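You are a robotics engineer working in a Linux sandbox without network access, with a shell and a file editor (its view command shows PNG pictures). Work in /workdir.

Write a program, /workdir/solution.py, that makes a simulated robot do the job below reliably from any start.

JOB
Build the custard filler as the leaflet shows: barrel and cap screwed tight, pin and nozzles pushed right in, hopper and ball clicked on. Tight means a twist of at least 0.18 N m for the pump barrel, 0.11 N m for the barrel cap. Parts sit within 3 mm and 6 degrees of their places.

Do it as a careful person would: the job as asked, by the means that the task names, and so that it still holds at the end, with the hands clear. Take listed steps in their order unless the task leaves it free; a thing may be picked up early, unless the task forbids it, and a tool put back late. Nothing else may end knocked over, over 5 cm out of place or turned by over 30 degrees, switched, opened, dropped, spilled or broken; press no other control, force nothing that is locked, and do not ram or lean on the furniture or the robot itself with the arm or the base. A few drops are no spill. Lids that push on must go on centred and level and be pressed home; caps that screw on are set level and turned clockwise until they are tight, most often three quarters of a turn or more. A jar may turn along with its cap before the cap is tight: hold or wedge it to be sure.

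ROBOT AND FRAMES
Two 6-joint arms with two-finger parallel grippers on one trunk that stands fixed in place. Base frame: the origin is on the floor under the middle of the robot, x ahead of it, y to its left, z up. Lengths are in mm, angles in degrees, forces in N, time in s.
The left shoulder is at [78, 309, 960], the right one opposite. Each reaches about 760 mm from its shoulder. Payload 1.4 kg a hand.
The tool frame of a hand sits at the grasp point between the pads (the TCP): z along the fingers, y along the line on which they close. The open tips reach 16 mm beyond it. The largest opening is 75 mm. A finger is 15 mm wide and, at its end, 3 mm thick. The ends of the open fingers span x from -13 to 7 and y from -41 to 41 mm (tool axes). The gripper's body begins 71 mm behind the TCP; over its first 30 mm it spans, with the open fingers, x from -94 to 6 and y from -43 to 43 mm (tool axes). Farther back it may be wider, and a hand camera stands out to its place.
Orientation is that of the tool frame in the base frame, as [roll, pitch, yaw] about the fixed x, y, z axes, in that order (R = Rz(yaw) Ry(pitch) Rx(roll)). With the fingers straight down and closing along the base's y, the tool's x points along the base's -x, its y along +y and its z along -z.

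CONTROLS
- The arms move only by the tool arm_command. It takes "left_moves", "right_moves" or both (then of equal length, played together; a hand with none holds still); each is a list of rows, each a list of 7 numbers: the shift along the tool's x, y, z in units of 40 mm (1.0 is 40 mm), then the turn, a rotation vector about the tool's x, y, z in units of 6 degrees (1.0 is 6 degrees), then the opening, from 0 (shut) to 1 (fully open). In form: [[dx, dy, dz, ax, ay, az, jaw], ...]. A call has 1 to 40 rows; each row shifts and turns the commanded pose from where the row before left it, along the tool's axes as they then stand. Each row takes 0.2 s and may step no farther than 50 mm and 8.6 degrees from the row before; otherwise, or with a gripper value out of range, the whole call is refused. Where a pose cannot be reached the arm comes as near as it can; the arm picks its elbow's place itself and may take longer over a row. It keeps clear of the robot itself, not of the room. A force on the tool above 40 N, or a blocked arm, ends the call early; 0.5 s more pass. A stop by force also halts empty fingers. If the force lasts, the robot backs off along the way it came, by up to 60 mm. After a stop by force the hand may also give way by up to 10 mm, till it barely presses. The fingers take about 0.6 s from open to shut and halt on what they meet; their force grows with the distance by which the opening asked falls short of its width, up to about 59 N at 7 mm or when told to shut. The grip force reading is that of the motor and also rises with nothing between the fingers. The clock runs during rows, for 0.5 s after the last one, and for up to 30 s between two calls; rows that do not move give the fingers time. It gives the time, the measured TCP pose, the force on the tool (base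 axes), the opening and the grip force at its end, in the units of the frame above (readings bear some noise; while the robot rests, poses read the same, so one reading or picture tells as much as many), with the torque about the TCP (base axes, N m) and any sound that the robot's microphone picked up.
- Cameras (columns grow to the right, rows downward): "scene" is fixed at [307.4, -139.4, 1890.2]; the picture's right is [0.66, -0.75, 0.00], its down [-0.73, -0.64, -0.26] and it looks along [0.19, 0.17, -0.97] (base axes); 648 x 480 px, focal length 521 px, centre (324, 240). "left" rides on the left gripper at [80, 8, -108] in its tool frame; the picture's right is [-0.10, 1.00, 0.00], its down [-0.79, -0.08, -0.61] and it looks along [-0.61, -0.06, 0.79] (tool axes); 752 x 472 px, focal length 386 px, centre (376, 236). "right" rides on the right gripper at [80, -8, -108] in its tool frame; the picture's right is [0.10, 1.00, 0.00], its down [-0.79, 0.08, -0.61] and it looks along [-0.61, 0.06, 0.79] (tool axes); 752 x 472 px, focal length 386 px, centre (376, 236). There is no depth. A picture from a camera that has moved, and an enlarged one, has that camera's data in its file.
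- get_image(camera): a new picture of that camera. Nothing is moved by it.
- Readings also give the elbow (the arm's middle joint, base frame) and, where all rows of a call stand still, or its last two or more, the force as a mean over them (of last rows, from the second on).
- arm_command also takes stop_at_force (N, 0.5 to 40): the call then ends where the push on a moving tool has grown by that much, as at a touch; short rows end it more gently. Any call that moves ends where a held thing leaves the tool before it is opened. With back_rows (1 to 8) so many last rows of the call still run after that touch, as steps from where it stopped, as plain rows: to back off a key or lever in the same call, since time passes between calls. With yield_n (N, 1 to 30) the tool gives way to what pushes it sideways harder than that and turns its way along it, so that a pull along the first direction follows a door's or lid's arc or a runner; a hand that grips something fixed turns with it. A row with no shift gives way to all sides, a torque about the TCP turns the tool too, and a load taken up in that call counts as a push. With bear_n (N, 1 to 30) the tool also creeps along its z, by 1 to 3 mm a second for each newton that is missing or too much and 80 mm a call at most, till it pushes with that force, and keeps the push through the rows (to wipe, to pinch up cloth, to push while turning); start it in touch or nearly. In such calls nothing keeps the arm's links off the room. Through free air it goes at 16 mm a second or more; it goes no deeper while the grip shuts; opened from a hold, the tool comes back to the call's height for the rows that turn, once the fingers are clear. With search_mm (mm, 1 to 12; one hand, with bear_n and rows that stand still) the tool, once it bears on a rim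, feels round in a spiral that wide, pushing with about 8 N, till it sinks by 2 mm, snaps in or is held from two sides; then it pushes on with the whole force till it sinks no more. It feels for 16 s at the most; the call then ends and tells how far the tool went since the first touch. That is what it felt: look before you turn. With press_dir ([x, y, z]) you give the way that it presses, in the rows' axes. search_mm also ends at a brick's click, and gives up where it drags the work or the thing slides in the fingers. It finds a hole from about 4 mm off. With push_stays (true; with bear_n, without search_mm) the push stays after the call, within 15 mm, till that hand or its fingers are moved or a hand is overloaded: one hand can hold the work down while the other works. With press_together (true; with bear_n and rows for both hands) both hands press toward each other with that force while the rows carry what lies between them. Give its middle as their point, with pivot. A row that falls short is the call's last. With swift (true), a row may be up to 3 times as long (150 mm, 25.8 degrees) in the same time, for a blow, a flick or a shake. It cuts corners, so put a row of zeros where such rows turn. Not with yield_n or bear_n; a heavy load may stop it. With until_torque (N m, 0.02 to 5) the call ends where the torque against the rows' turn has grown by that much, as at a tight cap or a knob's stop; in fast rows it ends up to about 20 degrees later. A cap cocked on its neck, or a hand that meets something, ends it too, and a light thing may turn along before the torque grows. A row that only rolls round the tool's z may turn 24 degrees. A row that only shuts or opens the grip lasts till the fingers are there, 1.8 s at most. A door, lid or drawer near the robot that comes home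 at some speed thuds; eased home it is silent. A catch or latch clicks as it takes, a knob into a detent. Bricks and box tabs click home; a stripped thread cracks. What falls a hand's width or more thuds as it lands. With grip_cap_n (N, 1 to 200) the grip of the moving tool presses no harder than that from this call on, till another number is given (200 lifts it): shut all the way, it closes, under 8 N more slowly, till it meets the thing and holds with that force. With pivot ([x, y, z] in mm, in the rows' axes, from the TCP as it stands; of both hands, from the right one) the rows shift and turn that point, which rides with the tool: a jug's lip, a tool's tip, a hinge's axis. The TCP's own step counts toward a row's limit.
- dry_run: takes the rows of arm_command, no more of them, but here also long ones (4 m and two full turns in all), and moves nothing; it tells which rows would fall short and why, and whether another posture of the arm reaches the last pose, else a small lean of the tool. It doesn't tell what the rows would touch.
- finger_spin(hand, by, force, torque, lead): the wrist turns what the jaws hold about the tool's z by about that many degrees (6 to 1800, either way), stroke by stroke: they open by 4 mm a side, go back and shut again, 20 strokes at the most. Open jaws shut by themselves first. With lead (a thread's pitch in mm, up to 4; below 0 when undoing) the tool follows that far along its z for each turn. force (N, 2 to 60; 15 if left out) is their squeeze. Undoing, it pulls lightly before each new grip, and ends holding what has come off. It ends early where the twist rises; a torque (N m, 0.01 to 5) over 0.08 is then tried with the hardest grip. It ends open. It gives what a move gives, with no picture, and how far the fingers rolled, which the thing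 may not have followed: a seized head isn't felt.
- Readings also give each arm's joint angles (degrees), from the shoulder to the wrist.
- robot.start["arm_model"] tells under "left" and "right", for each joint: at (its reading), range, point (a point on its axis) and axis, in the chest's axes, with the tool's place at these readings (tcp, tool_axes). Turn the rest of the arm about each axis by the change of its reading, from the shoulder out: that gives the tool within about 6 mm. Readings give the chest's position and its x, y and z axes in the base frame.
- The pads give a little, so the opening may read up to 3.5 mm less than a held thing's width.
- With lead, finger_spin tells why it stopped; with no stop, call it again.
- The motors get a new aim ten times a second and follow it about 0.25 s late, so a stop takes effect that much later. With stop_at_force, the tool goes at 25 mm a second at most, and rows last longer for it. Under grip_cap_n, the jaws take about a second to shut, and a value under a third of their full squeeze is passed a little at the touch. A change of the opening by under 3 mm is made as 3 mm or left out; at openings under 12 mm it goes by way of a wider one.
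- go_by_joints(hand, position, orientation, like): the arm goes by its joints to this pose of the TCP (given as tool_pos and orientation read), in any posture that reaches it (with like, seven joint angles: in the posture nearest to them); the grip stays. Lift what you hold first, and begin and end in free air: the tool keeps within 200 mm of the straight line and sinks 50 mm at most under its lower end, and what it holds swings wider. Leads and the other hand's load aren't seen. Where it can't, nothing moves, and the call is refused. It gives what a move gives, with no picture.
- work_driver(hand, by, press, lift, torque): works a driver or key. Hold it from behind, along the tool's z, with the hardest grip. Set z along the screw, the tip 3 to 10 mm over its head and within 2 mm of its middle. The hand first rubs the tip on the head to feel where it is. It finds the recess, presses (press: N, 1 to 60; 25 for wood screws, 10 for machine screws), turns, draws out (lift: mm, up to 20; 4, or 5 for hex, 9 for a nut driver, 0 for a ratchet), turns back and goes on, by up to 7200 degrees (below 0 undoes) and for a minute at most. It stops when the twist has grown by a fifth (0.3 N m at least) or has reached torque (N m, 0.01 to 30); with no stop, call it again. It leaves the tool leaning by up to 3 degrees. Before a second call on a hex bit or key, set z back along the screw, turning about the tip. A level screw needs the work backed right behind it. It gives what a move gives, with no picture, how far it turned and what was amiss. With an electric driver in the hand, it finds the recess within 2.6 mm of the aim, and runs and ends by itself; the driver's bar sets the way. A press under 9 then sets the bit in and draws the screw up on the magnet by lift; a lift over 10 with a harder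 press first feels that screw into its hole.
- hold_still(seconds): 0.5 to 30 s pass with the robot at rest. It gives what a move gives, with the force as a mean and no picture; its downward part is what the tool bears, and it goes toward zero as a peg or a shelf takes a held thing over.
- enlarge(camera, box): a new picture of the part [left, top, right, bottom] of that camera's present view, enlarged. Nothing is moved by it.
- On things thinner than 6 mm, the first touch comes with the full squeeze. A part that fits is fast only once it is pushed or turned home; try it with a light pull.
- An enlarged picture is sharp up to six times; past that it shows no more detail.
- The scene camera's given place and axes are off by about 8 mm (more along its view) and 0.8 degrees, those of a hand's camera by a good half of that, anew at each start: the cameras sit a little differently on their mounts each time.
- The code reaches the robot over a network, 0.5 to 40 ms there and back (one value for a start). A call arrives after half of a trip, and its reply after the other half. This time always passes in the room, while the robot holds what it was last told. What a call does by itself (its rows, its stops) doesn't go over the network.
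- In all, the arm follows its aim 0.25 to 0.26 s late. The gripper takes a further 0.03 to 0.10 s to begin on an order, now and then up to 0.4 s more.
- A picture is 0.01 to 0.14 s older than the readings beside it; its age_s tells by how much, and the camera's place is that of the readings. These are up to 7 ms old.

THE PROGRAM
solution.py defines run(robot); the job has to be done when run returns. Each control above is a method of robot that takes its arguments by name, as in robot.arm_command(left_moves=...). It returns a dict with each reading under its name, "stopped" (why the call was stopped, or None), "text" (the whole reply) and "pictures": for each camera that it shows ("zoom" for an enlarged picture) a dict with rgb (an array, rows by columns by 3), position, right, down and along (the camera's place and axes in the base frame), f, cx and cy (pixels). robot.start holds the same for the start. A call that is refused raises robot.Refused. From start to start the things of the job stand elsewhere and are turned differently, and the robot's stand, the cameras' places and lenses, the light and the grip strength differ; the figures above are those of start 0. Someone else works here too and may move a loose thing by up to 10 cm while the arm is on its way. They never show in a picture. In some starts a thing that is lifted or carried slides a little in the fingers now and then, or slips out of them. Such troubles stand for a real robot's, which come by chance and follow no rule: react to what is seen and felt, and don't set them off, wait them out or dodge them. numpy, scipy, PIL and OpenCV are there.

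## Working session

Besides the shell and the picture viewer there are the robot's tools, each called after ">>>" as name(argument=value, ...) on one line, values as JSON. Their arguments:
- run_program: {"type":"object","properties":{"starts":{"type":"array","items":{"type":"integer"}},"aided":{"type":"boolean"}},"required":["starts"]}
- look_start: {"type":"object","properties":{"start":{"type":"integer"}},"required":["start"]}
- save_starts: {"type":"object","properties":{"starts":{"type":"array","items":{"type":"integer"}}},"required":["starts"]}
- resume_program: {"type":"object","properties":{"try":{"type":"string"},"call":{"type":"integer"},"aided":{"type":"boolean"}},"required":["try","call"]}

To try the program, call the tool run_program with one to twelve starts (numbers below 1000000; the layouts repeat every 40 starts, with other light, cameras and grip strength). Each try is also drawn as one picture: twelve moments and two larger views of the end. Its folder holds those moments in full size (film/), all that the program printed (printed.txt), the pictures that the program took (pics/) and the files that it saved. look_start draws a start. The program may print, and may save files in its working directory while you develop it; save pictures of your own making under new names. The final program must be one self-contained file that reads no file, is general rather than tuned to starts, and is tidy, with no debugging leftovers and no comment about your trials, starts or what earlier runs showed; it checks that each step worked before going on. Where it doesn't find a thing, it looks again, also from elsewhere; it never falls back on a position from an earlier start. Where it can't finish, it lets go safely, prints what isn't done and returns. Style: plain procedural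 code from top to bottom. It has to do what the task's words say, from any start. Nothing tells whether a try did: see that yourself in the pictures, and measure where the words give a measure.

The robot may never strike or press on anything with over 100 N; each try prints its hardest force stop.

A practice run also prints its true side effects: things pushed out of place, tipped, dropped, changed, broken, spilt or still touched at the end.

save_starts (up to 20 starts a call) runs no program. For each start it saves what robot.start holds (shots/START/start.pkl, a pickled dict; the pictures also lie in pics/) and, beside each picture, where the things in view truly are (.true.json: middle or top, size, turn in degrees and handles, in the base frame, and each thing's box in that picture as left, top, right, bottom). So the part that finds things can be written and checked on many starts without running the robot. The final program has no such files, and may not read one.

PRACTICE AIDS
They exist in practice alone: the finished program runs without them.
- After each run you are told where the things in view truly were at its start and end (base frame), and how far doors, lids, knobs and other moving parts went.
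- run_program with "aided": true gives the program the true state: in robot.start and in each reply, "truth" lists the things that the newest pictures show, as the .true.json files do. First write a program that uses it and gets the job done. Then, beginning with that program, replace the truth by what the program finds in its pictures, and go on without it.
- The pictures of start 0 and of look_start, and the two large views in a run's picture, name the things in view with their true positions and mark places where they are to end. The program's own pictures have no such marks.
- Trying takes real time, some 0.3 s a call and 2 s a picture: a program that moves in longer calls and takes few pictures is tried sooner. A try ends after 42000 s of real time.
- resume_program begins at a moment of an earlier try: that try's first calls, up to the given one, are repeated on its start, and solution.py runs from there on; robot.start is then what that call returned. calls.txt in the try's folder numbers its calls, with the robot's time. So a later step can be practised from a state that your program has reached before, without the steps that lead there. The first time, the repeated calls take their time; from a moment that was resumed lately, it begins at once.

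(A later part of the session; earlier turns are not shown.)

```bash
cd /workdir/dev; cat src/d_arm.py src/f_planning.py
```

```text
# ---------------------------------------------------------------- the robot and the room

SIDE, OTHER = {'left': 1, 'right': -1}, {'left': 'right', 'right': 'left'}
LOWEST, HIGHEST = np.array([[-148, -88, 20, -88, 2, -118], [173, 118, 175, 88, 178, 118]])
FOREARM, CROOK = np.hypot(245, 60), np.degrees(np.arctan2(60, 245))
STIFFNESS = np.radians([80, 80, 80, 10, 10, 10])  # N m for each degree that a joint is short of its aim
FRICTION_LAG = np.array([0.27, 0.8, 0.8, 0.6, 0.4, 0.45])
STRAIN = 172  # an aim much farther than this from the tool counts as a blocked arm
BACKLASH = np.array([0.17, 0, 0, 0, 0.12, 0])
HOME = np.array([-20, -8, 100, 80, 90, 0.0])
STAND = [box(-70, 170, -400, 400, 845, 895), lathe([(0, 895), (30, 895), (30, 1900), (0, 1900)], shift([-20, 0, 0]))]

KNUCKLE = [(7.9, 0, -13), (7.9, 6.4, -13), (-29.5, 0, -12), (-29.5, 3, -13)]
HEEL = [(8.7, 0, -56), (8.7, 24, -56), (-39, 0, -27), (-39, 24, -56)]
FINGER = [KNUCKLE + [(7.2, 0, 15.5), (7.2, 2.2, 14.2), (-4.7, 0, 16.5), (-4, 2.2, 15.5)],
          KNUCKLE + HEEL + [(8.7, 18, -42.6)], HEEL + [(-94, 0, -43), (-94, 0, -56), (-94, 24, -56)]]
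FINGERS = {side: [hull(np.array(piece) * [1, side, 1]) for piece in FINGER] for side in (1, -1)}
PALM = box(-95, 9, -62, 62, -101, -55)
FINGER_POINTS = np.unique(np.vstack([outline(FINGERS[1][:1], Z, 8)[0], outline(FINGERS[1][1:], Z, 22)[0],
                                     *FINGER]).round(), axis=0)
HAND_BALLS = np.array([(x, y, -83, 14) for x in range(-82, 0, 19) for y in (-31, -10, 10, 31)]
                      + [(-44, 0, -120, 44), (-44, 0, -166, 44), (85, 0, -114, 26), (55, 0, -128, 16), (25, 0, -138, 16)])
FINGER_EDGES = [[(7.22, 2.11, 14.13), (7.88, 6.34, -12.82), (8.67, 17.89, -42.58)],
                [(-4.7, -0.11, 16.44), (-16.85, -0.15, 2.89), (-28.4, 0.45, -11.04), (-38.96, 0.57, -26.72)],
                [(7.22, 2.11, 14.13), (6.76, 0, 15.3), (-4.7, -0.11, 16.44)]]

# What the program knows. world: the poses of the body and the board, of the loose parts, and (in the body's frame)
# of the fitted ones. arms: each arm's aim, readings and calibration, and what it holds.
controls = None
world = {}
arms = {}


def links(hand, joints):
    """The frames that the six joints carry, and last the tool's; the joints' axes are in joint_axes."""
    joints = np.asarray(joints, float) - [0, 0, 90, 0, 90, 0]
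    origins = [(60, 300 * SIDE[hand], 960), (20, 0, 0), (0, 0, 264), (245, 0, 60), (74, 0, 0), (0, 0, 0)]
    frames = [np.eye(4)]
    for k, (origin, axis) in enumerate(zip(origins, joint_axes(hand))):
        frames.append(frames[-1] @ shift(origin) @ turn(axis, joints[..., k]))
    return frames[1:] + [frames[-1] @ shift([166.3, 0, -44]) @ turn(Y, 90)]


def joint_axes(hand):
    return [-SIDE[hand] * Z, Y, Y, Y, SIDE[hand] * Z, -SIDE[hand] * X]


def joints_for(hand, tool):
    """The joint angles for a pose of the tool; out of reach, the elbow comes out straight."""
    side = SIDE[hand]
    x, y, z, position = np.moveaxis(tool[..., :3, :], -1, 0)
    wrist = position - 166.3 * z - 44 * x - [60, 300 * side, 960]
    heading = np.arctan2(wrist[..., 1], wrist[..., 0])
    ahead = np.stack([np.cos(heading), np.sin(heading), 0 * heading], -1)
    pitch = np.arctan2((z * ahead).sum(-1), z[..., 2]) % (2 * np.pi)
    yaw = np.arcsin(np.cross(ahead, z)[..., 2].clip(-1, 1))
    out, up = length(wrist[..., :2]) - 20 - 74 * np.sin(pitch), wrist[..., 2] - 74 * np.cos(pitch)
    elbow = np.arccos(((out ** 2 + up ** 2 - 264 ** 2 - FOREARM ** 2) / (2 * 264 * FOREARM)).clip(-1, 1))
    shoulder = np.arctan2(out, up) - np.arctan2(FOREARM * np.sin(elbow), 264 + FOREARM * np.cos(elbow))
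    top = np.sin(pitch)[..., None] * Z - np.cos(pitch)[..., None] * ahead
    roll = np.arctan2((top * y).sum(-1), -(top * x).sum(-1))
    angles = [-side * heading, shoulder, elbow, pitch - shoulder - elbow, side * yaw, -side * roll]
    return np.degrees(np.stack(angles, -1)) + [0, 0, CROOK, -CROOK, 90, 0]


def room_in_joints(joints):
    """How far the joints are from their limits."""
    return np.minimum(joints - LOWEST, HIGHEST - joints).min(-1)


def tool_of(hand):
    return links(hand, arms[hand]['joints'] + arms[hand]['offsets'])[-1]


def hand_shape(gap):
    return [PALM] + [solid for side in (1, -1) for solid in placed(FINGERS[side], shift([0, side * gap / 2, 0]))]


def arm_balls(frames):
    """The middles and radii of balls that cover the forearm, the wrist and the hand without its fingers."""
    balls = [(2, (245 * k / 6, 0, 60 * k / 6, 42)) for k in range(7)] + [(3, (35, 0, 50, 40)), (3, (74, 0, 62, 40))]
    balls += [(6, ball) for ball in HAND_BALLS]
    middles = np.stack([frames[k][..., :3, :] @ [*ball[:3], 1] for k, ball in balls], -2)
    return middles, np.array([ball[3] for _, ball in balls])


def arm_shape(hand):
    """The shape of a forearm and its hand as they stand."""
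    frames = links(hand, arms[hand]['joints'] + arms[hand]['offsets'])
    balls = [placed([sphere(radius, radius)], shift(middle - radius * Z))[0] for middle, radius in zip(*arm_balls(frames))]
    return balls + placed(hand_shape(arms[hand]['gap']), frames[6])


def things(without=()):
    """The shape of the body and of all parts that stand about or are fitted."""
    poses = {**world['loose'], **{name: world['body'] @ seat for name, seat in world['fitted'].items()}}
    shape = [] if 'body' in without else placed(BODY, world['body'])
    return shape + [solid for name, at in poses.items() if name not in without
                    for solid in placed(kind(name)['shape'], at)]


def clearance(hand, joints, gap, shape, load=np.zeros((0, 3)), tips=True):
    """For each posture: how far the arm, and a load (points in the tool's frame), keep from a shape and the room."""
    frames = links(hand, joints)
    fingers = FINGER_POINTS[tips | (FINGER_POINTS[:, 2] < 0)] + [0, gap / 2, 0]
    local, (middles, radii) = np.vstack([fingers, fingers * [1, -1, 1], load]), arm_balls(frames)
    points = np.hstack([middles, local @ frames[6][:, :3, :3].transpose(0, 2, 1) + frames[6][:, None, :3, 3]])
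    other_arm = arms[OTHER[hand]]['stays'] or [box(-100, 300, *np.sort(-SIDE[hand] * np.array([220, 460])), 915, 1350)]
    on_board = carried(inverse(world['board']), points)
    leaflet = np.maximum(180 + 0.3 * on_board[..., 2] - on_board[..., 1], on_board[..., 2] - 300)
    gaps = np.minimum.reduce([distance(shape + world['unseen'] + STAND, points, 80), on_board[..., 2], leaflet,
                              distance(other_arm, points, 100) - 20])
    return (gaps - np.r_[radii, np.zeros(len(local))]).min(1)


# ---------------------------------------------------------------- moving
# The joints are springs with friction. Each move therefore aims a little past its goal, by the lag that the joint
# last showed in that direction, and a push is made by aiming as far past the contact as the force takes.

def note(reply):
    """Takes in the readings of a reply."""
    world['snaps'] += 'snap' in str(reply.get('heard'))
    for hand, arm in arms.items():
        rotation = Rotation.from_euler('xyz', reply[hand + '_orientation'], degrees=True).as_matrix()
        angles = np.delete(reply[hand + '_joint angles'], 2)
        # The pose reading is finer than the angle readings, except where the elbow is almost straight.
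        errors = untwist(inverse(links(hand, angles + np.eye(7, 6))[-1]) @ pose(rotation, reply[hand + '_tool_pos']))
        errors *= [0.4, 0.4, 0.4, 1, 1, 1]
        slopes = errors[6] - errors[:6]
        arm['read'] = angles + np.linalg.solve(slopes @ slopes.T + np.eye(6), slopes @ errors[6])
        arm['joints'] = np.clip(arm.get('joints', arm['read']), arm['read'] - BACKLASH, arm['read'] + BACKLASH)
        arm['gap'] = reply[hand + '_finger_gap']
        arm['force'] = np.array(reply.get(hand + '_mean force') or reply[hand + '_force'])
        arm['torque'] = np.array(reply[hand + '_ft_torque'])
    return reply


def set_aim(hand, joints):
    """Goes to a posture close by with the absolute command, after which the arm's aim is known exactly."""
    tool = links(hand, joints)[-1]
    angles = Rotation.from_matrix(tool[:3, :3]).as_euler('xyz', degrees=True)
    note(controls.go_by_joints(hand=hand, position=tool[:3, 3].tolist(), orientation=angles.tolist()))
    arms[hand].update(aim=np.array(joints), aim_known=True, rested=False)


def play(hand, aims, **options):
    """Runs through the aims (joint angles), a row for each. Gives the last reply."""
    arm, path = arms[hand], [arms[hand]['aim']]
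    arm['rested'] = False
    for aim in np.clip(aims, LOWEST - 5 * np.eye(6)[2], HIGHEST):
        step = untwist(inverse(links(hand, path[-1])[-1]) @ links(hand, aim)[-1])
        path.extend(np.linspace(path[-1], aim, int(max(length(step[:3]) / 44, length(step[3:]) / 7.8)) + 2)[1:])
    tools = links(hand, path)[-1]
    rows = np.c_[untwist(inverse(tools[:-1]) @ tools[1:]) / [40, 40, 40, 6, 6, 6], [arm['jaw'] / 75] * (len(path) - 1)]
    for first in range(0, len(rows), 40):
        reply = note(controls.arm_command(**{hand + '_moves': rows[first:first + 40].tolist()}, **options))
        if reply['stopped']:
            for either in arms.values():  # a stop drops the aims of both arms
                either.update(aim=either['read'], aim_known=False)
            return reply
    arm['aim'] = path[-1]
    return reply


def open_jaw(hand, opening):
    arms[hand].update(jaw=min(opening, 75), held=None)
    play(hand, [arms[hand]['aim']])


def shut_jaw(hand, force):
    arms[hand]['jaw'] = 0
    play(hand, [arms[hand]['aim']] * 3, grip_cap_n=force)


def resting(hand):
    """The aim that leaves each joint where it is, in the middle of what its friction holds."""
    return arms[hand]['read'] + (arms[hand]['lag'][0] - arms[hand]['lag'][1]) / 2


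def follow(hand, path, **options):
    """Moves along true postures, leading each joint by its lag."""
    arm = arms[hand]
    path = np.vstack([arm['joints'], path - arm['offsets']])
    steps, moving = np.diff(path, axis=0), np.abs(path - path[0]).max(0) > 0.12
    ways = np.where(np.abs(steps) > 0.01, np.sign(steps), np.sign(path[-1] - path[0]))
    aims = path[1:] + ways * (np.where(ways > 0, *arm['lag']) + BACKLASH)
    reply = play(hand, np.where(moving, [*aims, aims[-1]], resting(hand)), **options)
    return reply, ways[-1] * (np.abs(path[-1] - path[0]) > 0.6)


def glide(hand, goal, speed=60, learn=False, **options):
    """Moves the tool in a straight line. In free air it can learn the joints' lag on the way."""
    arm, start = arms[hand], tool_of(hand)
    step = untwist(inverse(start) @ goal)
    count = int(max(length(step[:3]), 4 * length(step[3:])) / (0.2 * speed)) + 1
    tools = np.array([start @ twist(step * k / count) for k in range(1, count + 1)])
    reply, ways = follow(hand, joints_for(hand, tools), **options)
    log('    glide', (joints_for(hand, goal) - joints_for(hand, start)).round(1), 'err', (joints_for(hand, goal) - arm['joints'] - arm['offsets']).round(2), 'aim-read', (arm['aim'] - arm['read']).round(2), 'L' * learn)  #dev
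    if learn and not reply['stopped']:
        lag = np.clip((arm['aim'] - arm['read']) * ways, -1, 2.5)
        arm['lag'] += 0.5 * np.array([ways > 0, ways < 0]) * (lag - arm['lag'])
    return reply


def settle(hand, goal, way=-Z):
    """Comes to rest at a pose after a short run-up in every joint, ready to go on along way."""
    joints = joints_for(hand, goal)
    run_up = joints - joints_for(hand, shift(-12 * way) @ goal)
    run_up = np.where(run_up < -0.02, -1, 1) * np.maximum(np.abs(run_up), [0.45, 0.8, 0.8, 0.8, 0.8, 0.8])
    follow(hand, np.linspace(arms[hand]['joints'] + arms[hand]['offsets'], joints - run_up, 3)[1:])
    glide(hand, goal, 35, learn=True)


def levers(hand, point):
    """How far a point of the hand moves for a degree of each joint, and about which axes it turns."""
    frames = links(hand, arms[hand]['joints'] + arms[hand]['offsets'])
    axes = np.array([frame[:3, :3] @ axis for frame, axis in zip(frames, joint_axes(hand))])
    return np.radians(np.cross(axes, point - np.array(frames[:6])[:, :3, 3])), axes


def trim(hand, point, target):
    """Sets the wrist so that the shoulder alone will bring a point of the tool down onto a target.

    Joints at rest stay stuck, which makes this finer than a move of the whole arm.
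    """
    arm, extra = arms[hand], np.zeros(6)
    for count in range(7):
        here = carried(tool_of(hand), point)
        moves, needed = levers(hand, here)[0], np.zeros(6)
        needed[[1, 3, 4]] = np.linalg.solve(moves[[1, 3, 4]].T, target - here)
        misses = length(moves[:, :2]) * np.abs(needed) * [0, 0, 0, 1, 1, 0]
        log('    trim', (needed * length(moves[:, :2]))[3:5].round(2), (here - target)[2].round(1))  #dev
        if misses.max() < 0.5 + 0.1 * count:
            return
        if count == 0:
            ways = np.where(needed < 0, -1, 1)
            lags = np.where(ways > 0, *arm['lag']) + BACKLASH
        extra += 0.5 * needed * (count > 0) * (misses > 0.45)
        goal = arm['joints'] + needed + extra
        aims = [goal - ways * (lags + 0.8)] * 2 + [goal + ways * lags] * 2
        play(hand, np.where(misses > 0.45, aims, resting(hand)))


def push(hand, tool, point, forces, **options):
    """Aims at a pose of the tool, and past it by what it takes to push at a point with each force in turn."""
    arm, joints = arms[hand], joints_for(hand, tool)
    ways = np.clip(20 * (joints_for(hand, shift(forces[0] / length(forces[0])) @ tool) - joints), -1, 1)
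    bends = np.asarray(forces) @ np.degrees(levers(hand, point)[0]).T / 1000 / STIFFNESS
    return play(hand, joints - arm['offsets'] + ways * np.where(ways > 0, *arm['lag']) + bends, **options)


def backward(tool):
    """The level direction from the fingers toward the camera's side."""
    direction = (tool[:3, 0] - tool[:3, 2]) * [1, 1, 0]
    return direction / length(direction)


def load_of(hand):
    arm = arms[hand]
    return carried(arm['grip'], kind(arm['held'])['skin']) if arm['held'] else np.zeros((0, 3))


def route(hand, goal):
    """Postures that lead to a goal posture clear of everything, going up and over where need be."""
    arm, shape, load = arms[hand], things(), load_of(hand)
    nodes = [arm['joints'] + arm['offsets'], goal]
    ends = links(hand, nodes)[-1]
    end_room = clearance(hand, nodes, arm['gap'], shape, load)
    cruise = world['board'][2, 3] + 125 + length(load).max(initial=20).clip(None, 70)  # over the tallest loose part
    lifted = [[0], [1]]
    for tool, group in zip(ends, lifted):
        inward = ([60, 300 * SIDE[hand], 0] - tool[:3, 3]) * [1, 1, 0]
        for up in (0, 40, 90, 150, 220, 290):
            for aside in (0 * Z, 0.12 * inward, 0.3 * inward, -0.3 * inward, 60 * backward(tool)):
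                joints = joints_for(hand, shift(up * Z + aside) @ tool)
                if up + length(aside) and room_in_joints(joints) > 2:
                    group.append(len(nodes))
                    nodes.append(joints)
    tools, checked = links(hand, nodes)[-1], {}

    def span(a, b):
        return length(tools[a, :3, 3] - tools[b, :3, 3]) + 2 * np.abs(nodes[a] - nodes[b]).max()

    def free(a, b, widening):
        """Whether the way is high enough, and clear by a margin that widens with the distance from both ends."""
        if (a, b) not in checked:
            joints = np.linspace(nodes[a], nodes[b], int(span(a, b) / 18) + 2)
            points = links(hand, joints)[-1][:, :3, 3]
            offsets = points[:, None] - ends[:, :3, 3]
            floor = np.minimum(cruise, (ends[:, 2, 3] - 15 + 0.6 * length(offsets[..., :2])).min(1))
            gaps = clearance(hand, joints, arm['gap'], shape, load) if all(points[:, 2] >= floor) else -np.inf
            checked[a, b] = gaps, length(offsets)
        gaps, from_ends = checked[a, b]
        return np.all(gaps >= np.minimum(26, (end_room - 2 + widening * from_ends).min(1)))

    ways = sorted((span(0, a) + span(a, b) + span(b, 1), a, b) for a in lifted[0] for b in lifted[1])
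    for widening, (_, a, b) in itertools.product((0.15, 0.06, 0), ways):
        if all(free(i, j, widening) for i, j in ((0, a), (b, 1), (a, b)) if i != j):
            return [nodes[k] for k in dict.fromkeys([0, a, b, 1])]
    raise Trouble('there is no free way for the %s arm' % hand)


def travel(hand, goal):
    """Goes to a pose of the tool, or to a posture, by a free way. The other arm goes home first, unless it has to stay."""
    arm, other = arms[hand], arms[OTHER[hand]]
    if not other['home'] and not other['stays']:
        travel(OTHER[hand], HOME)
    if not arm['aim_known']:
        set_aim(hand, arm['read'])
    posture = goal if goal is HOME else joints_for(hand, goal)
    if room_in_joints(posture) < -2:
        raise Trouble('the %s arm cannot reach where it has to go' % hand)
    stops, path = route(hand, posture), []
    for a, b in zip(stops, stops[1:]):
        step = untwist(inverse(links(hand, a)[-1]) @ links(hand, b)[-1])
        count = int(max(length(step[:3]) / 30, length(step[3:]) / 5.5, np.abs(b - a).max() / 7)) + 2
        share = np.arange(1, count + 1) / count
        path.extend(a + np.outer(share - np.sin(2 * np.pi * share) / 10, b - a))
    arm['home'] = False
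    reply, _ = follow(hand, np.array(path))
    if reply['stopped']:
        raise Trouble('the %s arm %s' % (hand, reply['stopped']))
    arm['home'] = goal is HOME


# ---------------------------------------------------------------- choosing grasps

FINGERTIP = np.array([1, 0, 15.0])

# The leaflet's order, and each part's seat in the body's frame.
SEATS = {'ring 1': (INLET, 0, 61.5), 'ring 2': (PUMP, 0, 61.5), 'cone 1': (INLET, 0, 70), 'cone 2': (PUMP, 0, 70),
         'barrel': (PUMP, 0, 69.5), 'spring': (PUMP, 0, 82), 'piston': (PUMP, 0, 112), 'cap': (PUMP, 0, 135),
         'collar': (PUMP, 0, 153), 'handle': (0, 0, 194), 'pin': (0, -15.7, 194), 'ball': (118.2, 0, 202),
         'tray': (60, -92, 12), 'nozzle 1': (35, -56, 43.6), 'nozzle 2': (85, -56, 43.6),
         'hopper': (INLET, 0, 69.5), 'lid': (INLET, 0, 171)}

# pinches: where the lowest corner of the fingers may take the part. headings: which way they may point in its frame.
# steepest: how far they may tilt. width: across the pinch. squeeze: the grip's force.
# entry: how far from its seat the part comes to the mouth. lean: how it leans there. play: how far off its line it
# may seem when it is inside. drop: how far from its seat it is let go. mate: the part that it goes into or onto.
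# fit: whether it is loose, pushed in or pressed till it snaps. tight: the twist that it is screwed to.
HANDLING = {
    'ring': dict(pinches=[(x, 0, 3) for x in (-21, 21)], width=6, squeeze=12, entry=20.5, drop=17),
    'cone': dict(pinches=[(0, 0, 14)], width=12, squeeze=20, entry=12, drop=1),
    'barrel': dict(pinches=[(0, 0, 50)], width=44, squeeze=20, entry=12.5, drop=6, tight=0.18),
    'spring': dict(pinches=[(0, 0, 17)], width=32, squeeze=10, entry=63, play=5, drop=49, mate='barrel'),
    'piston': dict(pinches=[(0, 0, 52)], width=12, squeeze=25, entry=33, play=5, drop=2, mate='barrel'),
    'cap': dict(pinches=[(0, 0, 3)], width=55.5, squeeze=25, entry=36, play=13, drop=6, mate='piston', tight=0.11),
    'collar': dict(pinches=[(0, 0, 3)], width=26, squeeze=25, entry=32, play=13, drop=3, mate='piston'),
    'handle': dict(pinches=[(118.3, 0, 9.5)], headings=(70, 90, 110, 250, 270, 290), width=8, squeeze=60, entry=20,
                   lean=10, drop=0),
    'pin': dict(pinches=[(0, 0.5, -4.5)], steepest=34, width=17.5, squeeze=60, entry=42, drop=14, fit='push'),
    'ball': dict(pinches=[(0, 0, 4)], width=32, squeeze=60, entry=16, play=6, drop=0.5, mate='handle', fit='snap'),
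    'tray': dict(pinches=[(x, 0, 5) for x in (-48.7, 48.7)], headings=(90, 270), width=2.4, squeeze=30, entry=5,
                 play=5, drop=1),
    'nozzle': dict(pinches=[(0, -9, -7)], width=19.8, squeeze=60, entry=23, lean=-8, drop=0, fit='push'),
    'hopper': dict(pinches=[(x, 0, 86) for x in (-50.7, 50.7)], steepest=34, width=3.4, squeeze=40, entry=12.5, drop=1.5),
    # The hopper only clicks on under a push along its middle, which it gets through the lid's knob.
    'lid': dict(pinches=[(0, 0, 15)], width=23, squeeze=30, entry=8, play=5, drop=1, mate='hopper', fit='snap'),
}


def grasp_at(pinch, heading, tilt, upright):
    """The tool's pose for a pinch. The more the fingers are tilted, the deeper they take an upright part."""
    tool = pointing(heading, tilt) @ shift(-FINGERTIP - upright * np.clip((tilt - 10) / 5, 0, 6) * X)
    return shift(pinch - Z * carried(tool, FINGER[0])[:, 2].min()) @ tool


for key, part in KIT.items():
    part.update(headings=(90,), steepest=54, lean=0, play=3.5, mate=None, fit='loose', tight=0)
    part.update(HANDLING[key], way=Y if part['axis'] is Y else -Z)
    ways = list(itertools.product(part['pinches'], part['headings'], range(-2, part['steepest'] + 1, 4)))
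    part['grasps'] = np.array([grasp_at(*way, part['axis'] is not Y) for way in ways])
    part['slant'] = np.array([abs(tilt - 20) / 150 for _, _, tilt in ways])
    if part['axis'] is Y:
        part.update(turns=turn(Y, np.arange(-60, 61, 5)), roll=np.abs(np.arange(-60, 61, 5)) / 150)
    else:
        part.update(turns=turn(Z, np.arange(0, 360, 6 if part['axis'] is Z else 180 if key == 'tray' else 360)), roll=0)


def ease(hand, tools, gap, shape):
    """How well the arm can pass through each row of tool poses: above 0 if it can, and about 1 if with ease."""
    joints = joints_for(hand, tools)
    room = np.minimum((room_in_joints(joints) - 2) / 18, (joints[..., 2] - 22) / 45).min(-1)  # a bent elbow is steadier
    free, possible = np.full(room.shape, -1.0), room > 0
    if possible.any():
        gaps = clearance(hand, joints[possible].reshape(-1, 6), gap, shape, tips=False)
        free[possible] = (gaps.reshape(possible.sum(), -1).min(1) - 2) / 12
    return np.minimum(room, free).clip(None, 1) + 0.03 * (room + free).clip(None, 5) * (np.minimum(room, free) > 0)


def reach(name, at, seated=False):
    """For each hand and grasp: the ease of holding a part at a pose, and that pose with the part turned for it."""
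    part = kind(name)
    steps = np.outer([part['drop'], part['entry'] + 10], -at[:3, :3] @ part['way']) if seated else np.outer([0, 35], Z)
    poses, shape = at @ part['turns'], things([name])
    tools = shift(steps) @ (poses @ part['grasps'][:, None])[:, :, None]
    eases = np.array([ease(hand, tools, min(75, part['width'] + (8 if seated else 18)), shape) for hand in SIDE])
    eases = np.where(eases > 0, eases * (1 - part['roll'] * (1 if seated else 2)), -1)
    return eases.max(-1), poses[eases.argmax(-1)]


def best_grasp(name, source, target):
    """Of two reaches: the least ease, the hand, the tool's pose in the part's frame, and the part's two poses."""
    least = np.minimum(source[0], target[0])
    worth = np.where(least > 0, least + 0.2 * (source[0] + target[0]) - kind(name)['slant'], -9)
    k = np.unravel_index(worth.argmax(), worth.shape)
    log('  grasp', name, list(SIDE)[k[0]], 'tilt', round(np.degrees(np.arccos(-kind(name)['grasps'][k[1]][2, 2]))), source[0][k].round(2), target[0][k].round(2)) if least[k] > 0 and VERBOSE else 0  #dev
    return least[k], list(SIDE)[k[0]], kind(name)['grasps'][k[1]], source[1][k], target[1][k]


def free_places(name):
    """Poses on the board where a part could be set down."""
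    part, taken = kind(name), things([name]) + world['cradles']
    places = [world['board'] @ shift([x, y, -part['low']]) @ turn(Z, yaw) for x in range(-370, 401, 70)
              for y in (-130, -50, 30) for yaw in ((0,) if part['axis'] is Z else (-30, 0, 30))]
    return [place for place in places if distance(taken, carried(place, part['skin'])).min() > 30]


def plan(name, goal):
    """Chooses how to take a part to its seat or, where no one grasp does that well, to a free place on the way.

    Gives the hand, the grasp, the part's poses at both ends, and whether that end is the seat.
    """
    source, target = reach(name, world['loose'][name]), reach(name, goal, True)
    least, *direct = best_grasp(name, source, target)
    best = 3 * least, *direct, True
    for place in free_places(name) if least < 0.25 else ():
        between = reach(name, place)
        first, *choice = best_grasp(name, source, between)
        second = best_grasp(name, between, target)[0]
        worth = min(first, second) + 0.2 * second - length(place[:3, 3] - world['loose'][name][:3, 3]) / 2000
        best = max(best, (worth if min(first, second) > 0 else -1, *choice, False), key=lambda result: result[0])
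    if best[0] <= 0:
        raise Trouble('the %s is out of reach' % name)
    return best[1:]


def plan_strokes(name):
    """Chooses the hand and the grasp that can turn a fitted part farthest. Gives the tool's poses in the part's frame."""
    part, shape, best = kind(name), things([name]), (0, None, [])
    holds = part['turns'][::-1] @ part['grasps'][:, None]
    for hand in SIDE:
        tools = (world['body'] @ shift(SEATS[name]) @ holds)[:, :, None]
        for row, eases in zip(holds, ease(hand, tools, part['width'] + 10, shape)):
            first = eases.argmin()
            for good, run in itertools.groupby(np.roll(np.arange(len(row)), -first), lambda k: eases[k] > 0.3):
                run = list(run)
                best = max(best, (good * eases[run].clip(0, 0.7).sum(), hand, row[run]), key=lambda result: result[0])
    if len(best[2]) < 4:
        raise Trouble('there is no room to turn the %s' % name)
    return best[1:]


def plan_hold(hand, name):
    """Chooses where a hand's shut fingers are to hold the body down while the other hand pushes a part in sideways.

    Only the front of the plate keeps the body from tipping over the pin's high push.
    """
    spots = [(x, y, 12) for x in (-100, -70, -40, -15, 60) for y in (-112, -60) if y < -100 or name != 'pin']
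    spots = [spot for spot in spots if name == 'pin' or spot[0] < 0] + [(0, 0, 206)] * (name != 'pin')
    ways = list(itertools.product(spots, range(-60, 241, 20), (0, 15, 30, 42)))
    tools = world['body'] @ np.array([grasp_at(np.array(spot), *way, False) for spot, *way in ways])
    eases = ease(hand, shift(np.outer([0, 30], Z)) @ tools[:, None], 0, things())
    if eases.max() <= 0:
        raise Trouble('there is no room to hold the body')
    k = np.argmax(np.where(eases > 0, eases - [abs(spot[0] - SEATS[name][0]) / 400 + tilt / 300 for spot, _, tilt in ways], -9))
    log('  hold', hand, ways[k], eases[k].round(2), joints_for(hand, tools[k]).round())  #dev
    return tools[k]


VERBOSE = True; log = print  #dev
```

```bash
cd /workdir/dev; sed -n 1,300p src/g_handling.py
```

```text
# ---------------------------------------------------------------- taking parts up

def find_again(hand, name, pictures):
    """Seeks a part that is not where it was: near that place, from farther off too, and then all over the board."""
    place = carried(world['loose'].pop(name), kind(name)['middle'])
    for view in (None, (330, 20), (330, 30, 35), (330, 30, -35)):
        tool = view and viewpoint(hand, place, *view)
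        if tool is not None:
            world['unseen'] = placed([box(-110, 110, -110, 110, -50, 70)], shift(place))
            travel(hand, tool)
            world['unseen'] = []
            pictures = pictures + [snap(hand)]
        at, worth = search(pictures, name, place)
        if worth > 0.6:
            world['loose'][name] = at
            return
    if survey([name]):
        raise Trouble('the %s is not to be found' % name)


def locate(hand, name):
    """Takes a close look at a loose part. Tells whether it still stands about where it was thought to."""
    part, others, guess = kind(name), things([name]), world['loose'][name]
    picture = snap(hand)
    for wide, slope in ((5, 2 if part['axis'] is Y else 0.4), (8, 7)):
        spread = [wide, wide, wide / 2, slope, slope, 0 if part['axis'] is Z else wide / 2]
        at, quality = fit([picture], part['shape'], guess, shift(carried(guess, part['middle'])), spread, others)
        if quality > 0.45:
            break
    else:
        find_again(hand, name, [picture])
        return False
    if name == 'handle':
        ends = [at, at @ shift([117.3, 0, 0]) @ turn(Z, 180)]
        at = max(ends, key=lambda end: fit([picture], part['shape'][1:], end, end, [0.7] * 3 + [0] * 3,
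                                           placed(part['shape'][:1], end))[1])
    world['loose'][name] = at
    return length(at[:3, 3] - guess[:3, 3]) < 15


def grasp(hand, name, at, tool, squeeze):
    """Shuts the fingers on a part, which should be at a pose for which the tool was to be at another."""
    arm, part = arms[hand], kind(name)
    log('pick miss', untwist(inverse(tool) @ tool_of(hand)).round(1))  #dev
    shut_jaw(hand, squeeze)
    log('gap', arm['gap'], 'for', part['width'], untwist(inverse(tool) @ tool_of(hand)).round(1))  #dev
    arm.update(held=name, grip=inverse(tool_of(hand)) @ at, pinched=carried(inverse(tool_of(hand)) @ tool, FINGERTIP))
    move_in_grip(hand, shift(-arm['pinched'][1] * Y))
    return holding(hand)


def move_in_grip(hand, motion):
    """Takes note of a motion of the held part, given in the tool's frame."""
    arms[hand].update(grip=motion @ arms[hand]['grip'], pinched=carried(motion, arms[hand]['pinched']))


def holding(hand):
    """Whether the fingers stand as far apart as the part in them is wide."""
    width = kind(arms[hand]['held'])['width']
    return max(width - 4.5, 0.25 * width) < arms[hand]['gap'] < width + 3


def pick(name, goal):
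    """Takes a part up. Gives the hand, where the part is to go, and whether that is its seat."""
    part = kind(name)
    if name not in world['loose'] and survey([name]):
        raise Trouble('the %s is not to be found' % name)
    for _ in range(7):
        hand, hold, world['loose'][name], end, seated = plan(name, goal)
        open_jaw(hand, part['width'] + 18)
        travel(hand, shift(40 * Z) @ world['loose'][name] @ hold)
        settle(hand, shift(32 * Z) @ world['loose'][name] @ hold)
        if not locate(hand, name):
            continue
        settle(hand, shift(24 * Z) @ world['loose'][name] @ hold)
        if not locate(hand, name):
            continue
        at = world['loose'][name]
        glide(hand, at @ hold, 40)
        if grasp(hand, name, at, at @ hold, part['squeeze']):
            glide(hand, shift(25 * Z) @ tool_of(hand))
            if see_held(hand, [snap(hand, held_points(hand))], things([name])):
                del world['loose'][name]
                return hand, end, seated
            glide(hand, shift(2 * Z) @ at @ hold)
        open_jaw(hand, part['width'] + 18)
        glide(hand, shift(35 * Z) @ at @ hold)
    raise Trouble('the %s cannot be taken up' % name)


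def held_pose(hand):
    return tool_of(hand) @ arms[hand]['grip']


def held_points(hand):
    skin = carried(tool_of(hand), load_of(hand))
    return np.vstack([skin + 12, skin - 12])


def see_held(hand, pictures, blockers):
    """Measures how the part sits in the fingers. Tells whether it is there."""
    arm, best = arms[hand], (None, 0)
    pinch = tool_of(hand) @ shift([-2, 0, 10])
    move_in_grip(hand, shift(-arm['pinched'][1] * Y))  # what is pinched stays midway between the fingers
    for spread in ([1, 0.5, 1, 0.7, 2, 0.7], [4, 0.6, 4, 2, 7, 2], [7, 1, 7, 4, 16, 4]):
        result = fit(pictures, kind(arm['held'])['shape'], held_pose(hand), pinch, spread, blockers)
        best = result if result[1] > best[1] + 0.04 else best
        if best[1] > 0.52:
            break
    if best[1] > 0.38:
        move_in_grip(hand, inverse(tool_of(hand)) @ best[0] @ inverse(arm['grip']))
    return best[1] > 0.38 and holding(hand)


def let_go(hand, way=-Z):
    """Opens the fingers and draws them back against a direction."""
    open_jaw(hand, kind(arms[hand]['held'])['width'] + 10)
    glide(hand, shift(-30 * way) @ tool_of(hand), 50)


def set_down(hand, place):
    """Sets the held part down on the board."""
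    arm, tool = arms[hand], place @ inverse(arms[hand]['grip'])
    travel(hand, shift(30 * Z) @ tool)
    glide(hand, shift(-4 * Z) @ tool, 35)
    world['loose'][arm['held']] = held_pose(hand)
    let_go(hand)


def put_aside(hand):
    """Sets the held part down on a free place that the hand reaches well."""
    arm, part = arms[hand], kind(arms[hand]['held'])
    places = np.array([place @ turn(Z, yaw) for place in free_places(arm['held']) for yaw in range(0, 360, 20)])
    tools = shift(np.outer([0, 30], Z)) @ (places @ inverse(arm['grip']))[:, None]
    eases = ease(hand, tools, part['width'] + 10, things())
    if eases.max() <= 0:
        raise Trouble('there is no room to set the %s down' % arm['held'])
    set_down(hand, places[np.argmax(np.where(eases > 0, eases - length(places[:, :3, 3] - held_pose(hand)[:3, 3]) / 600, -9))])


# ---------------------------------------------------------------- putting parts in

def assembly(without=None):
    """The shape of the parts that are fitted."""
    return [solid for name, seat in world['fitted'].items() if name != without
            for solid in placed(kind(name)['shape'], world['body'] @ seat)]


def seat_of(name):
    """A part's seat in the body's frame, shifted with the part that it goes into or onto."""
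    part, mouth = kind(name), SEATS[name] - kind(name)['entry'] * kind(name)['way']
    moved = world['fitted'][part['mate']] @ inverse(shift(SEATS[part['mate']])) if part['mate'] else np.eye(4)
    return moved @ shift(SEATS[name]) if name == 'ball' else shift(SEATS[name] + carried(moved, mouth) - mouth)


def way_of(name):
    return (world['body'] @ seat_of(name))[:3, :3] @ kind(name)['way']


def look(hand, name, wide=1.5):
    """Measures the body, the mate and the held part from close by a part's seat. Gives an enlarged picture."""
    part, arm = kind(name), arms[hand]
    mouth = world['body'] @ shift(SEATS[name] - part['entry'] * part['way'])
    held = placed(part['shape'], held_pose(hand)) if arm['held'] else []
    points = corners(mouth[:3, 3], 35)
    pictures = [snap(hand), snap(hand, np.vstack([points, held_points(hand)]) if held else points)]
    best = None, 0
    for spread in (wide, 6, 12):
        at, _ = fit(pictures[:1], BODY, world['body'], mouth, [spread] * 3 + [spread / 6] * 3, held + assembly())
        result = fit(pictures, BODY, at, mouth, [1, 1, 1, 0.25, 0.25, 0.25], held + assembly())
        best = result if result[1] > best[1] + 0.03 else best
        if best[1] > 0.48:
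            break
    if best[1] < 0.4:
        world['body_lost'] = True
        raise Trouble('the body is not to be seen from the seat of the %s' % name)
    world['body'] = best[0]
    body, mate = placed(BODY, world['body']), part['mate']
    if mate and held:
        at = world['body'] @ world['fitted'][mate]
        slack = (at, [0.7, 0.7, 0.7, 1, 5, 0.5]) if mate == 'handle' else (mouth, [1.2, 1.2, 0.5, 0.8, 0.8, 0.4])
        at, quality = fit(pictures, kind(mate)['shape'], at, *slack, held + body + assembly(mate))
        if quality > 0.4:
            world['fitted'][mate] = inverse(world['body']) @ at
    if held and not see_held(hand, pictures[1:], body + assembly(name)):
        raise Trouble('the %s has left the fingers' % name)
    log('look', name, misfit(hand, name).round(1) if held else '', mate and (seat_of(name)[:3, 3] - SEATS[name]).round(1))  #dev
    return pictures[1]


def come_near(hand, name, tool):
    """Goes to a pose near a part's seat, given in the body's frame, after a look from farther off."""
    for back in (45, 20, 0):
        off = shift(back * (backward(world['body'] @ tool) + 0.5 * Z)) @ world['body'] @ tool
        joints = joints_for(hand, off)
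        if min(room_in_joints(joints) - 3, joints[2] - 36, clearance(hand, [joints], arms[hand]['gap'], things(), load_of(hand))[0] - 8) > 0:
            break
    travel(hand, off)
    look(hand, name, 5)
    travel(hand, world['body'] @ tool)


def misfit(hand, name):
    """The shift and turn of the held part from its seat."""
    return untwist(inverse(world['body'] @ seat_of(name)) @ held_pose(hand))


def short_of(hand, name):
    """How far the held part still has to go along its way."""
    return -misfit(hand, name)[:3] @ kind(name)['way']


def entered(hand, name):
    """Whether the held part is past the mouth of its seat."""
    part = kind(name)
    return (short_of(hand, name) < max(part['entry'] - 4, part['drop'] + 1.5)
            and length(np.cross(misfit(hand, name)[:3], part['way'])) < part['play'])


def tool_before(hand, name, back, lean=np.eye(4)):
    """The tool's pose when the held part is that far from its seat. Once well in, it heads for the plain seat."""
    part = kind(name)
    seat = seat_of(name) if back > max(part['entry'] - 20, 4) else shift(SEATS[name])
    return world['body'] @ seat @ shift(-back * part['way']) @ lean @ inverse(arms[hand]['grip'])


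def sideways(hand, name):
    """The direction across a part's way in which the camera judges distances worst, and the one square to it."""
    across = np.cross(held_pose(hand)[:3, 3] - eye_of(hand)[:3, 3], way_of(name))
    return np.cross(way_of(name), across) / length(across), across / length(across)


def rock(hand, name, force):
    """Pushes the held part lightly along its way and moves it round, so that it slips in."""
    angles, sizes = np.arange(20) * np.pi / 3, np.r_[np.linspace(0.7, 1.7, 15), 1.3, 0.9, 0.5, 0, 0]
    round_and_round = np.c_[np.sin(angles), 0.7 * np.sin(angles - np.minimum(angles, np.pi / 2))] * sizes[:, None]
    push(hand, tool_before(hand, name, short_of(hand, name)), held_pose(hand)[:3, 3],
         force * way_of(name) + round_and_round @ sideways(hand, name))
    log('rock', misfit(hand, name).round(1))  #dev


def enter(hand, name):
    """Steers the held part by sight into the mouth of its seat. Where it sticks, it tries again a little aside.

    A part with little play leans, so that one edge dips in first, and is drawn against that side of the mouth.
    """
    arm, part, upright = arms[hand], kind(name), kind(name)['way'][2] != 0
    lean, low_side = turn(X, part['lean']), np.sign(part['lean']) * np.cross(part['way'], X)
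    for aside in (0, 0, 1.2, -1.2, 0, 2.4, -2.4, 0, 3.5, -3.5):
        offset = shift(aside * sideways(hand, name)[0])
        for _ in range(4):
            settle(hand, offset @ tool_before(hand, name, part['entry'] + 10, lean), way_of(name))
            look(hand, name)
            error = untwist(inverse(offset @ tool_before(hand, name, short_of(hand, name), lean) @ arm['grip']) @ held_pose(hand))
            if length(error[:3]) < (3 if upright else 2) and length(error[3:]) < 2 and short_of(hand, name) > part['entry'] + 6:
                break
        if upright:
            trim(hand, arm['grip'][:3, 3], (offset @ tool_before(hand, name, part['entry']) @ arm['grip'])[:3, 3])
            lower = (part['entry'] - 7 - short_of(hand, name)) / levers(hand, held_pose(hand)[:3, 3])[0][1, 2]
            lead = (arm['lag'][0] + arm['lag'][1]) / 2 + lower * np.array([[0.3], [0.6], [0.8], [1], [1]])
            play(hand, resting(hand) + lead * np.eye(6)[1])
        else:
            glide(hand, offset @ tool_before(hand, name, part['entry'] - 8, lean), 14)
        log('dip', aside, misfit(hand, name).round(1))  #dev
        if part['lean']:
            glide(hand, tool_before(hand, name, part['entry'] - 6, shift(8 * low_side) @ lean), 14)
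            log('wipe', misfit(hand, name).round(1))  #dev
            glide(hand, tool_before(hand, name, part['entry'] - 10, shift(4 * low_side)), 20)
            log('straight', misfit(hand, name).round(1))  #dev
        if not entered(hand, name):
            rock(hand, name, 2.5)
        look(hand, name)
        if entered(hand, name):
            if part['mate'] == 'piston':  # the rod leans with the part that is now round it
                world['fitted']['piston'] = shift(SEATS['piston'])
            return
        glide(hand, shift((short_of(hand, name) - part['entry'] - 16) * way_of(name)) @ tool_of(hand), 40)
    raise Trouble('the %s does not go into its seat' % name)


def feed(hand, name):
    """Moves the held part on along its way, a little at a time, until it is at its depth or sticks."""
    part = kind(name)
    for _ in range(8):
        if short_of(hand, name) < part['drop'] + 1.5:
            return
        back = max(short_of(hand, name) - 14, part['drop'] - 1)
        glide(hand, tool_before(hand, name, back), 35)
        log('feed', round(back, 1), misfit(hand, name).round(1), arms[hand]['force'])  #dev
        if short_of(hand, name) > back + 4:
            rock(hand, name, 3.5)
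            if short_of(hand, name) > back + 4:
                return


def hold_body(hand, name):
    """Bears down on the body with one hand, while the other stays with the part that it is about to push."""
    arms[OTHER[hand]]['stays'] = arm_shape(OTHER[hand])
    tool = plan_hold(hand, name)
    open_jaw(hand, 0)
```

```bash
cd /workdir/dev; sed -n 301,520p src/g_handling.py; cat src/h_job.py
```

```text
    travel(hand, shift(30 * Z) @ tool)
    glide(hand, shift(-6 * Z) @ tool, 35)
    push(hand, tool_of(hand), carried(tool_of(hand), FINGERTIP), np.outer(np.linspace(2, 30, 10), -Z))
    log('holding', untwist(inverse(tool) @ tool_of(hand)).round(1), arms[hand]['force'])  #dev


def relax(hand):
    """Takes the push off."""
    play(hand, np.linspace(arms[hand]['aim'], resting(hand), 8))


def release_body(hand):
    relax(hand)
    glide(hand, shift(30 * Z) @ tool_of(hand))
    travel(hand, HOME)
    arms[OTHER[hand]]['stays'] = []


def press(hand, name, depth=3.5, advance=1.0):
    """Pushes the held part on, harder and harder, until it snaps in or, as a plain push fit, has come within depth
    of its seat and then gone on by less than advance."""
    arm, snaps, force, left = arms[hand], world['snaps'], 4, 99
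    for _ in range(12):
        if kind(name)['fit'] == 'push':
            rock(hand, name, force)
        else:
            push(hand, tool_before(hand, name, short_of(hand, name)), held_pose(hand)[:3, 3],
                 np.outer(force - np.array([3, 2, 1, 0, 0, 0]), way_of(name)))
        if world['snaps'] > snaps:
            world['clicked'].add(name)
            return relax(hand)
        look(hand, name)
        left, last = short_of(hand, name), left
        aim, tool = links(hand, [arm['aim'], arm['read']])[-1][:, :3, 3]
        log('PUSH', round(force), misfit(hand, name).round(1), arms[hand]['force'], length(aim - tool).round()); truth(name)  #dev
        if kind(name)['fit'] == 'push' and left < depth and last - left < advance:
            return relax(hand)
        if not arm['aim_known']:
            break
        force = min(force + 4, force * STRAIN / length(aim - tool), 36)
    raise Trouble('the %s does not go home' % name)


def straighten_handle(hand):
    """Moves the ball, and with it the handle, to the middle of the handle's play."""
    lead = np.zeros(3)
    for _ in range(6):
        look(hand, 'ball')
        error = SEATS['ball'] - carried(inverse(world['body']), held_pose(hand)[:3, 3])
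        log('straighten', error.round(1))  #dev
        if abs(error[1]) < 1.2 and error[2] < 2:
            return
        lead = 0.7 * lead + error * [0, 1, 1]
        glide(hand, shift(world['body'][:3, :3] @ (error + lead)) @ tool_of(hand), 25)


def shift_grip(hand, name, back):
    """Takes a part that sticks in its seat that much farther back, so that the fingers do not meet the body."""
    at, tool = held_pose(hand), shift(-back * way_of(name)) @ tool_of(hand)
    open_jaw(hand, kind(name)['width'] + 14)
    glide(hand, tool, 30)
    if not grasp(hand, name, at, tool, kind(name)['squeeze']):
        raise Trouble('the %s has left the fingers' % name)


def see_seated(hand, name):
    """Measures where a part that has been let go sits, at its seat or on the way in. Gives that pose in the body's
    frame, or None."""
    part, close, best = kind(name), look(hand, name, 2), (None, 0)
    blockers, along = placed(BODY, world['body']) + assembly(name), np.abs(part['way'])
    for back, spread in ((part['drop'] * bool(part['tight']) / 2, [*(1.5 + 1.5 * along), 2, 2, 1]),
                         (part['entry'] / 2, [*(3 + part['entry'] / 3 * along), 7, 7, 3])):
        guess = world['body'] @ seat_of(name) @ shift(-back * part['way'])
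        result = fit([close], part['shape'], guess, guess @ shift(part['middle']), spread, blockers)
        best = result if result[1] > best[1] + 0.06 else best
        if best[1] > 0.5:
            break
    log('SEATED', name, round(best[1], 2), best[1] and untwist(inverse(world['body'] @ shift(SEATS[name])) @ best[0]).round(1))  #dev
    return inverse(world['body']) @ best[0] if best[1] > 0.38 else None


def sits_well(name, at):
    """Whether a pose in the body's frame is as near to a part's seat as it need be for the work to go on."""
    part = kind(name)
    error = untwist(inverse(shift(SEATS[name])) @ at)
    lateral, back = length(np.cross(error[:3], part['way'])), -error[:3] @ part['way']
    slant = length(error[3:] if part['axis'] is None else np.cross(error[3:], part['axis']))
    most = {'handle': (2.5, 2.5, 4), 'tray': (4, 2.8, 2.2), 'spring': (5, 6, 12), 'piston': (5, 5, 9)}.get(name, (4, 3.5, 5))
    return np.all(np.array([lateral, abs(back) - 7 * bool(part['tight']), slant]) < most)


def check_seat(hand, name):
    """Makes sure that a part that has been let go sits in its seat, if need be with looks from elsewhere."""
    seen, seat = None, carried(world['body'], SEATS[name] + kind(name)['middle'])
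    for view in (None, (190, 30), (190, 20, 30), (190, 40, -30)):
        tool = view and viewpoint(hand, seat, *view)
        if tool is not None:
            open_jaw(hand, 75)
            travel(hand, tool)
        elif view:
            continue
        at = see_seated(hand, name)
        seen = seen if at is None else at
        if at is not None and sits_well(name, at):
            world['fitted'][name] = at
            return
    del world['fitted'][name]
    world['loose'][name] = world['body'] @ (shift(SEATS[name]) if seen is None else seen)
    if seen is None:
        find_again(hand, name, [])
    raise Trouble('the %s does not sit right' % name)


def bring(name):
    """Takes a part up, unless a hand has it already, and steers it into the mouth of its seat. Gives that hand."""
    hand = next((hand for hand in SIDE if arms[hand]['held'] == name), None)
    while hand is None:
        goal = world['body'] @ shift(SEATS[name])
        hand, end, seated = pick(name, goal)
        if seated:
            arms[hand]['grip'] = arms[hand]['grip'] @ inverse(end) @ goal
        else:
            hand = set_down(hand, end)
    if not entered(hand, name):
        come_near(hand, name, inverse(world['body']) @ tool_before(hand, name, kind(name)['entry'] + 20))
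        enter(hand, name)
    save('entered ' + name)  #dev
    return hand


def push_home(hand, name):
    """Pushes the held pin or nozzle right in, while the other hand holds the body."""
    hold_body(OTHER[hand], name)
    if name == 'pin' and short_of(hand, name) > 14:
        press(hand, name, 14, 99)
        shift_grip(hand, name, 12)
    press(hand, name)
    world['fitted'][name] = shift(SEATS[name])
    release_body(OTHER[hand])


def put_in(name):
    """Puts a part into its seat and lets go of it."""
    hand, part = bring(name), kind(name)
    if part['fit'] == 'push':
        push_home(hand, name)
    else:
        feed(hand, name)
    if part['fit'] == 'snap' and name not in world['clicked']:
        press(hand, name)
    world['fitted'][name] = shift(SEATS[name])
    if name == 'ball':
        straighten_handle(hand)
    let_go(hand, way_of(name))
    if name != 'ball' and part['fit'] != 'push':
        check_seat(hand, name)


# ---------------------------------------------------------------- screwing

def stroke(hand, name, holds, squeeze):
    """Grips a fitted part at the first hold, turns it through the others and lets go. Gives the twist at the end."""
    arm = arms[hand]
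    at = world['body'] @ shift([*SEATS[name][:2], world['fitted'][name][2, 3]])
    glide(hand, at @ holds[0], 40)
    if not grasp(hand, name, at, at @ holds[0], squeeze):
        open_jaw(hand, kind(name)['width'] + 16)
        return 0
    follow(hand, joints_for(hand, shift(-3 * Z) @ at @ holds[1:]))
    twist = arm['torque'][2] + np.cross(tool_of(hand)[:3, 3] - at[:3, 3], arm['force'])[2] / 1000
    log('stroke', squeeze, len(holds), 'twist %.2f' % twist, untwist(inverse(at @ holds[-1]) @ tool_of(hand)).round(1), arm['force'], arm['torque'])  #dev
    if arm['aim_known']:
        play(hand, [resting(hand)])
    else:
        set_aim(hand, arm['read'])
    open_jaw(hand, kind(name)['width'] + 16)
    follow(hand, joints_for(hand, at @ holds[::-1]))
    return twist


def screw(name):
    """Turns a part down its thread in long strokes with a grip that slips at the end, then tight in short firm ones."""
    part, (hand, holds) = kind(name), plan_strokes(name)
    middle = holds[len(holds) // 2 - 2:][:4]
    open_jaw(hand, part['width'] + 16)
    come_near(hand, name, world['fitted'][name] @ shift(20 * Z) @ holds[len(holds) // 2])
    follow(hand, joints_for(hand, world['body'] @ world['fitted'][name] @ shift(5 * Z) @ holds[len(holds) // 2::-1]))
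    last, firm, height = np.inf, 0, part['drop']
    for _ in range(30):
        at = see_seated(hand, name)
        if at is not None:
            world['fitted'][name], height = at, at[2, 3] - SEATS[name][2]
        if firm >= 2:
            break
        if firm or height < 0.4 or height > last - 0.01 * len(holds):
            firm = firm + 1 if stroke(hand, name, middle, 130 * part['tight']) > part['tight'] + 0.12 else 0
            last = np.inf
        else:
            stroke(hand, name, holds, 75 * part['tight'])
            last = height
    glide(hand, shift(30 * Z) @ tool_of(hand))
    if firm < 2 or height > 2.5:
        if height > part['drop'] - 1:  # it has not caught its thread
            world['loose'][name] = world['body'] @ world['fitted'].pop(name)
        raise Trouble('the %s does not screw tight' % name)


# ---------------------------------------------------------------- the job

def ease_off():
    """Takes all strain off, and frees the hands that hold no part. Gives a hand that has lost its part, or None."""
    loser = None
    for hand in sorted(SIDE, key=lambda hand: not arms[hand]['held']):
        arm, name = arms[hand], arms[hand]['held']
        if arm['home']:
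            continue
        relax(hand)
        set_aim(hand, resting(hand))
        if name in world['fitted']:
            let_go(hand, way_of(name))
        elif name and not holding(hand):
            loser, world['loose'][name] = hand, held_pose(hand)
            let_go(hand)
        elif not name or not entered(hand, name):
            glide(hand, shift(30 * Z) @ tool_of(hand))
    for hand in SIDE:
        if arms[OTHER[hand]]['stays']:
            travel(hand, HOME)
            arms[OTHER[hand]]['stays'] = []
    return loser


def find_body_again():
    """Seeks the body with the scene camera, in case it has been moved."""
    for hand in SIDE:
        travel(hand, HOME)
    at, quality = find_body()
    moved = at @ inverse(world['body_in_scene']) @ world['board']
    if quality > 0.42 and length(moved[:2, 3] - world['body'][:2, 3]) > 10:
        world['body'] = shift((moved[:3, 3] - world['board'][:3, 3]) * [1, 1, 0] + world['board'][:3, 3]) @ pose(moved[:3, :3], 0 * Z)
    world['body_lost'] = False


def recover(name, tries):
    """Gets ready for another try at a part. After two tries with one grasp, the part is set down to be taken anew."""
    loser = ease_off()
    hand = next((hand for hand in SIDE if arms[hand]['held']), None)
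    stuck = hand and kind(name)['fit'] == 'push' and entered(hand, name)
    if hand and not stuck:
        pressed = name == 'lid' and name not in world['clicked'] and entered(hand, name)
        if entered(hand, name):
            glide(hand, shift((kind(name)['entry'] + 15 - short_of(hand, name)) * Z) @ tool_of(hand), 40)
        if pressed or tries % 2 == 0:
            put_aside(hand)
        if pressed:  # a hopper that has gone down without its click has to be lifted before it can click
            world['loose']['hopper'] = world['body'] @ world['fitted'].pop('hopper')
            world['done'].remove('hopper')
    if world['body_lost'] and not stuck:
        find_body_again()
    if loser:
        if length(world['loose'][name][:2, 3] - carried(world['body'], SEATS[name])[:2]) < 25:
            world['fitted'][name] = inverse(world['body']) @ world['loose'].pop(name)
            check_seat(loser, name)
        else:
            find_again(loser, name, [])


def build():
    """Fits the parts in the leaflet's order, with a few more tries for each where something goes wrong."""
    tries, name, troubled = dict.fromkeys(SEATS, 0), None, False
    while len(world['done']) < len(SEATS):
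        try:
            if troubled:
                recover(name, tries[name])
            name, troubled = next(name for name in SEATS if name not in world['done']), False
            if name not in world['fitted']:
                put_in(name)
            if kind(name)['tight']:
                save('set ' + name)  #dev
                screw(name)
            world['done'].append(name)
            truth(name); save(name)  #dev
        except (Trouble, controls.Refused) as trouble:
            log('TROUBLE', trouble); save('trouble')  #dev
            tries[name], troubled = tries[name] + 1, True
            if tries[name] == 6:
                raise Trouble(trouble)


def stand_back():
    """Sets down what the hands hold and takes them home."""
    ease_off()
    for hand, arm in arms.items():
        if arm['held'] and entered(hand, arm['held']):
            let_go(hand, way_of(arm['held']))
        elif arm['held']:
            put_aside(hand)
    for hand, arm in arms.items():
        if not arm['home']:
            travel(hand, HOME)


def run(robot):
    global controls
    controls = robot
    world.clear()
    world['done'] = []
    try:
        try:
            get_ready()
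            build()
        finally:
            stand_back()
    except (Trouble, robot.Refused) as trouble:
        print('Stopped: %s.' % trouble)
    missing = [name for name in SEATS if name not in world['done']]
    print('Not done: %s.' % ', '.join(missing) if missing else 'The custard filler is built.')
```

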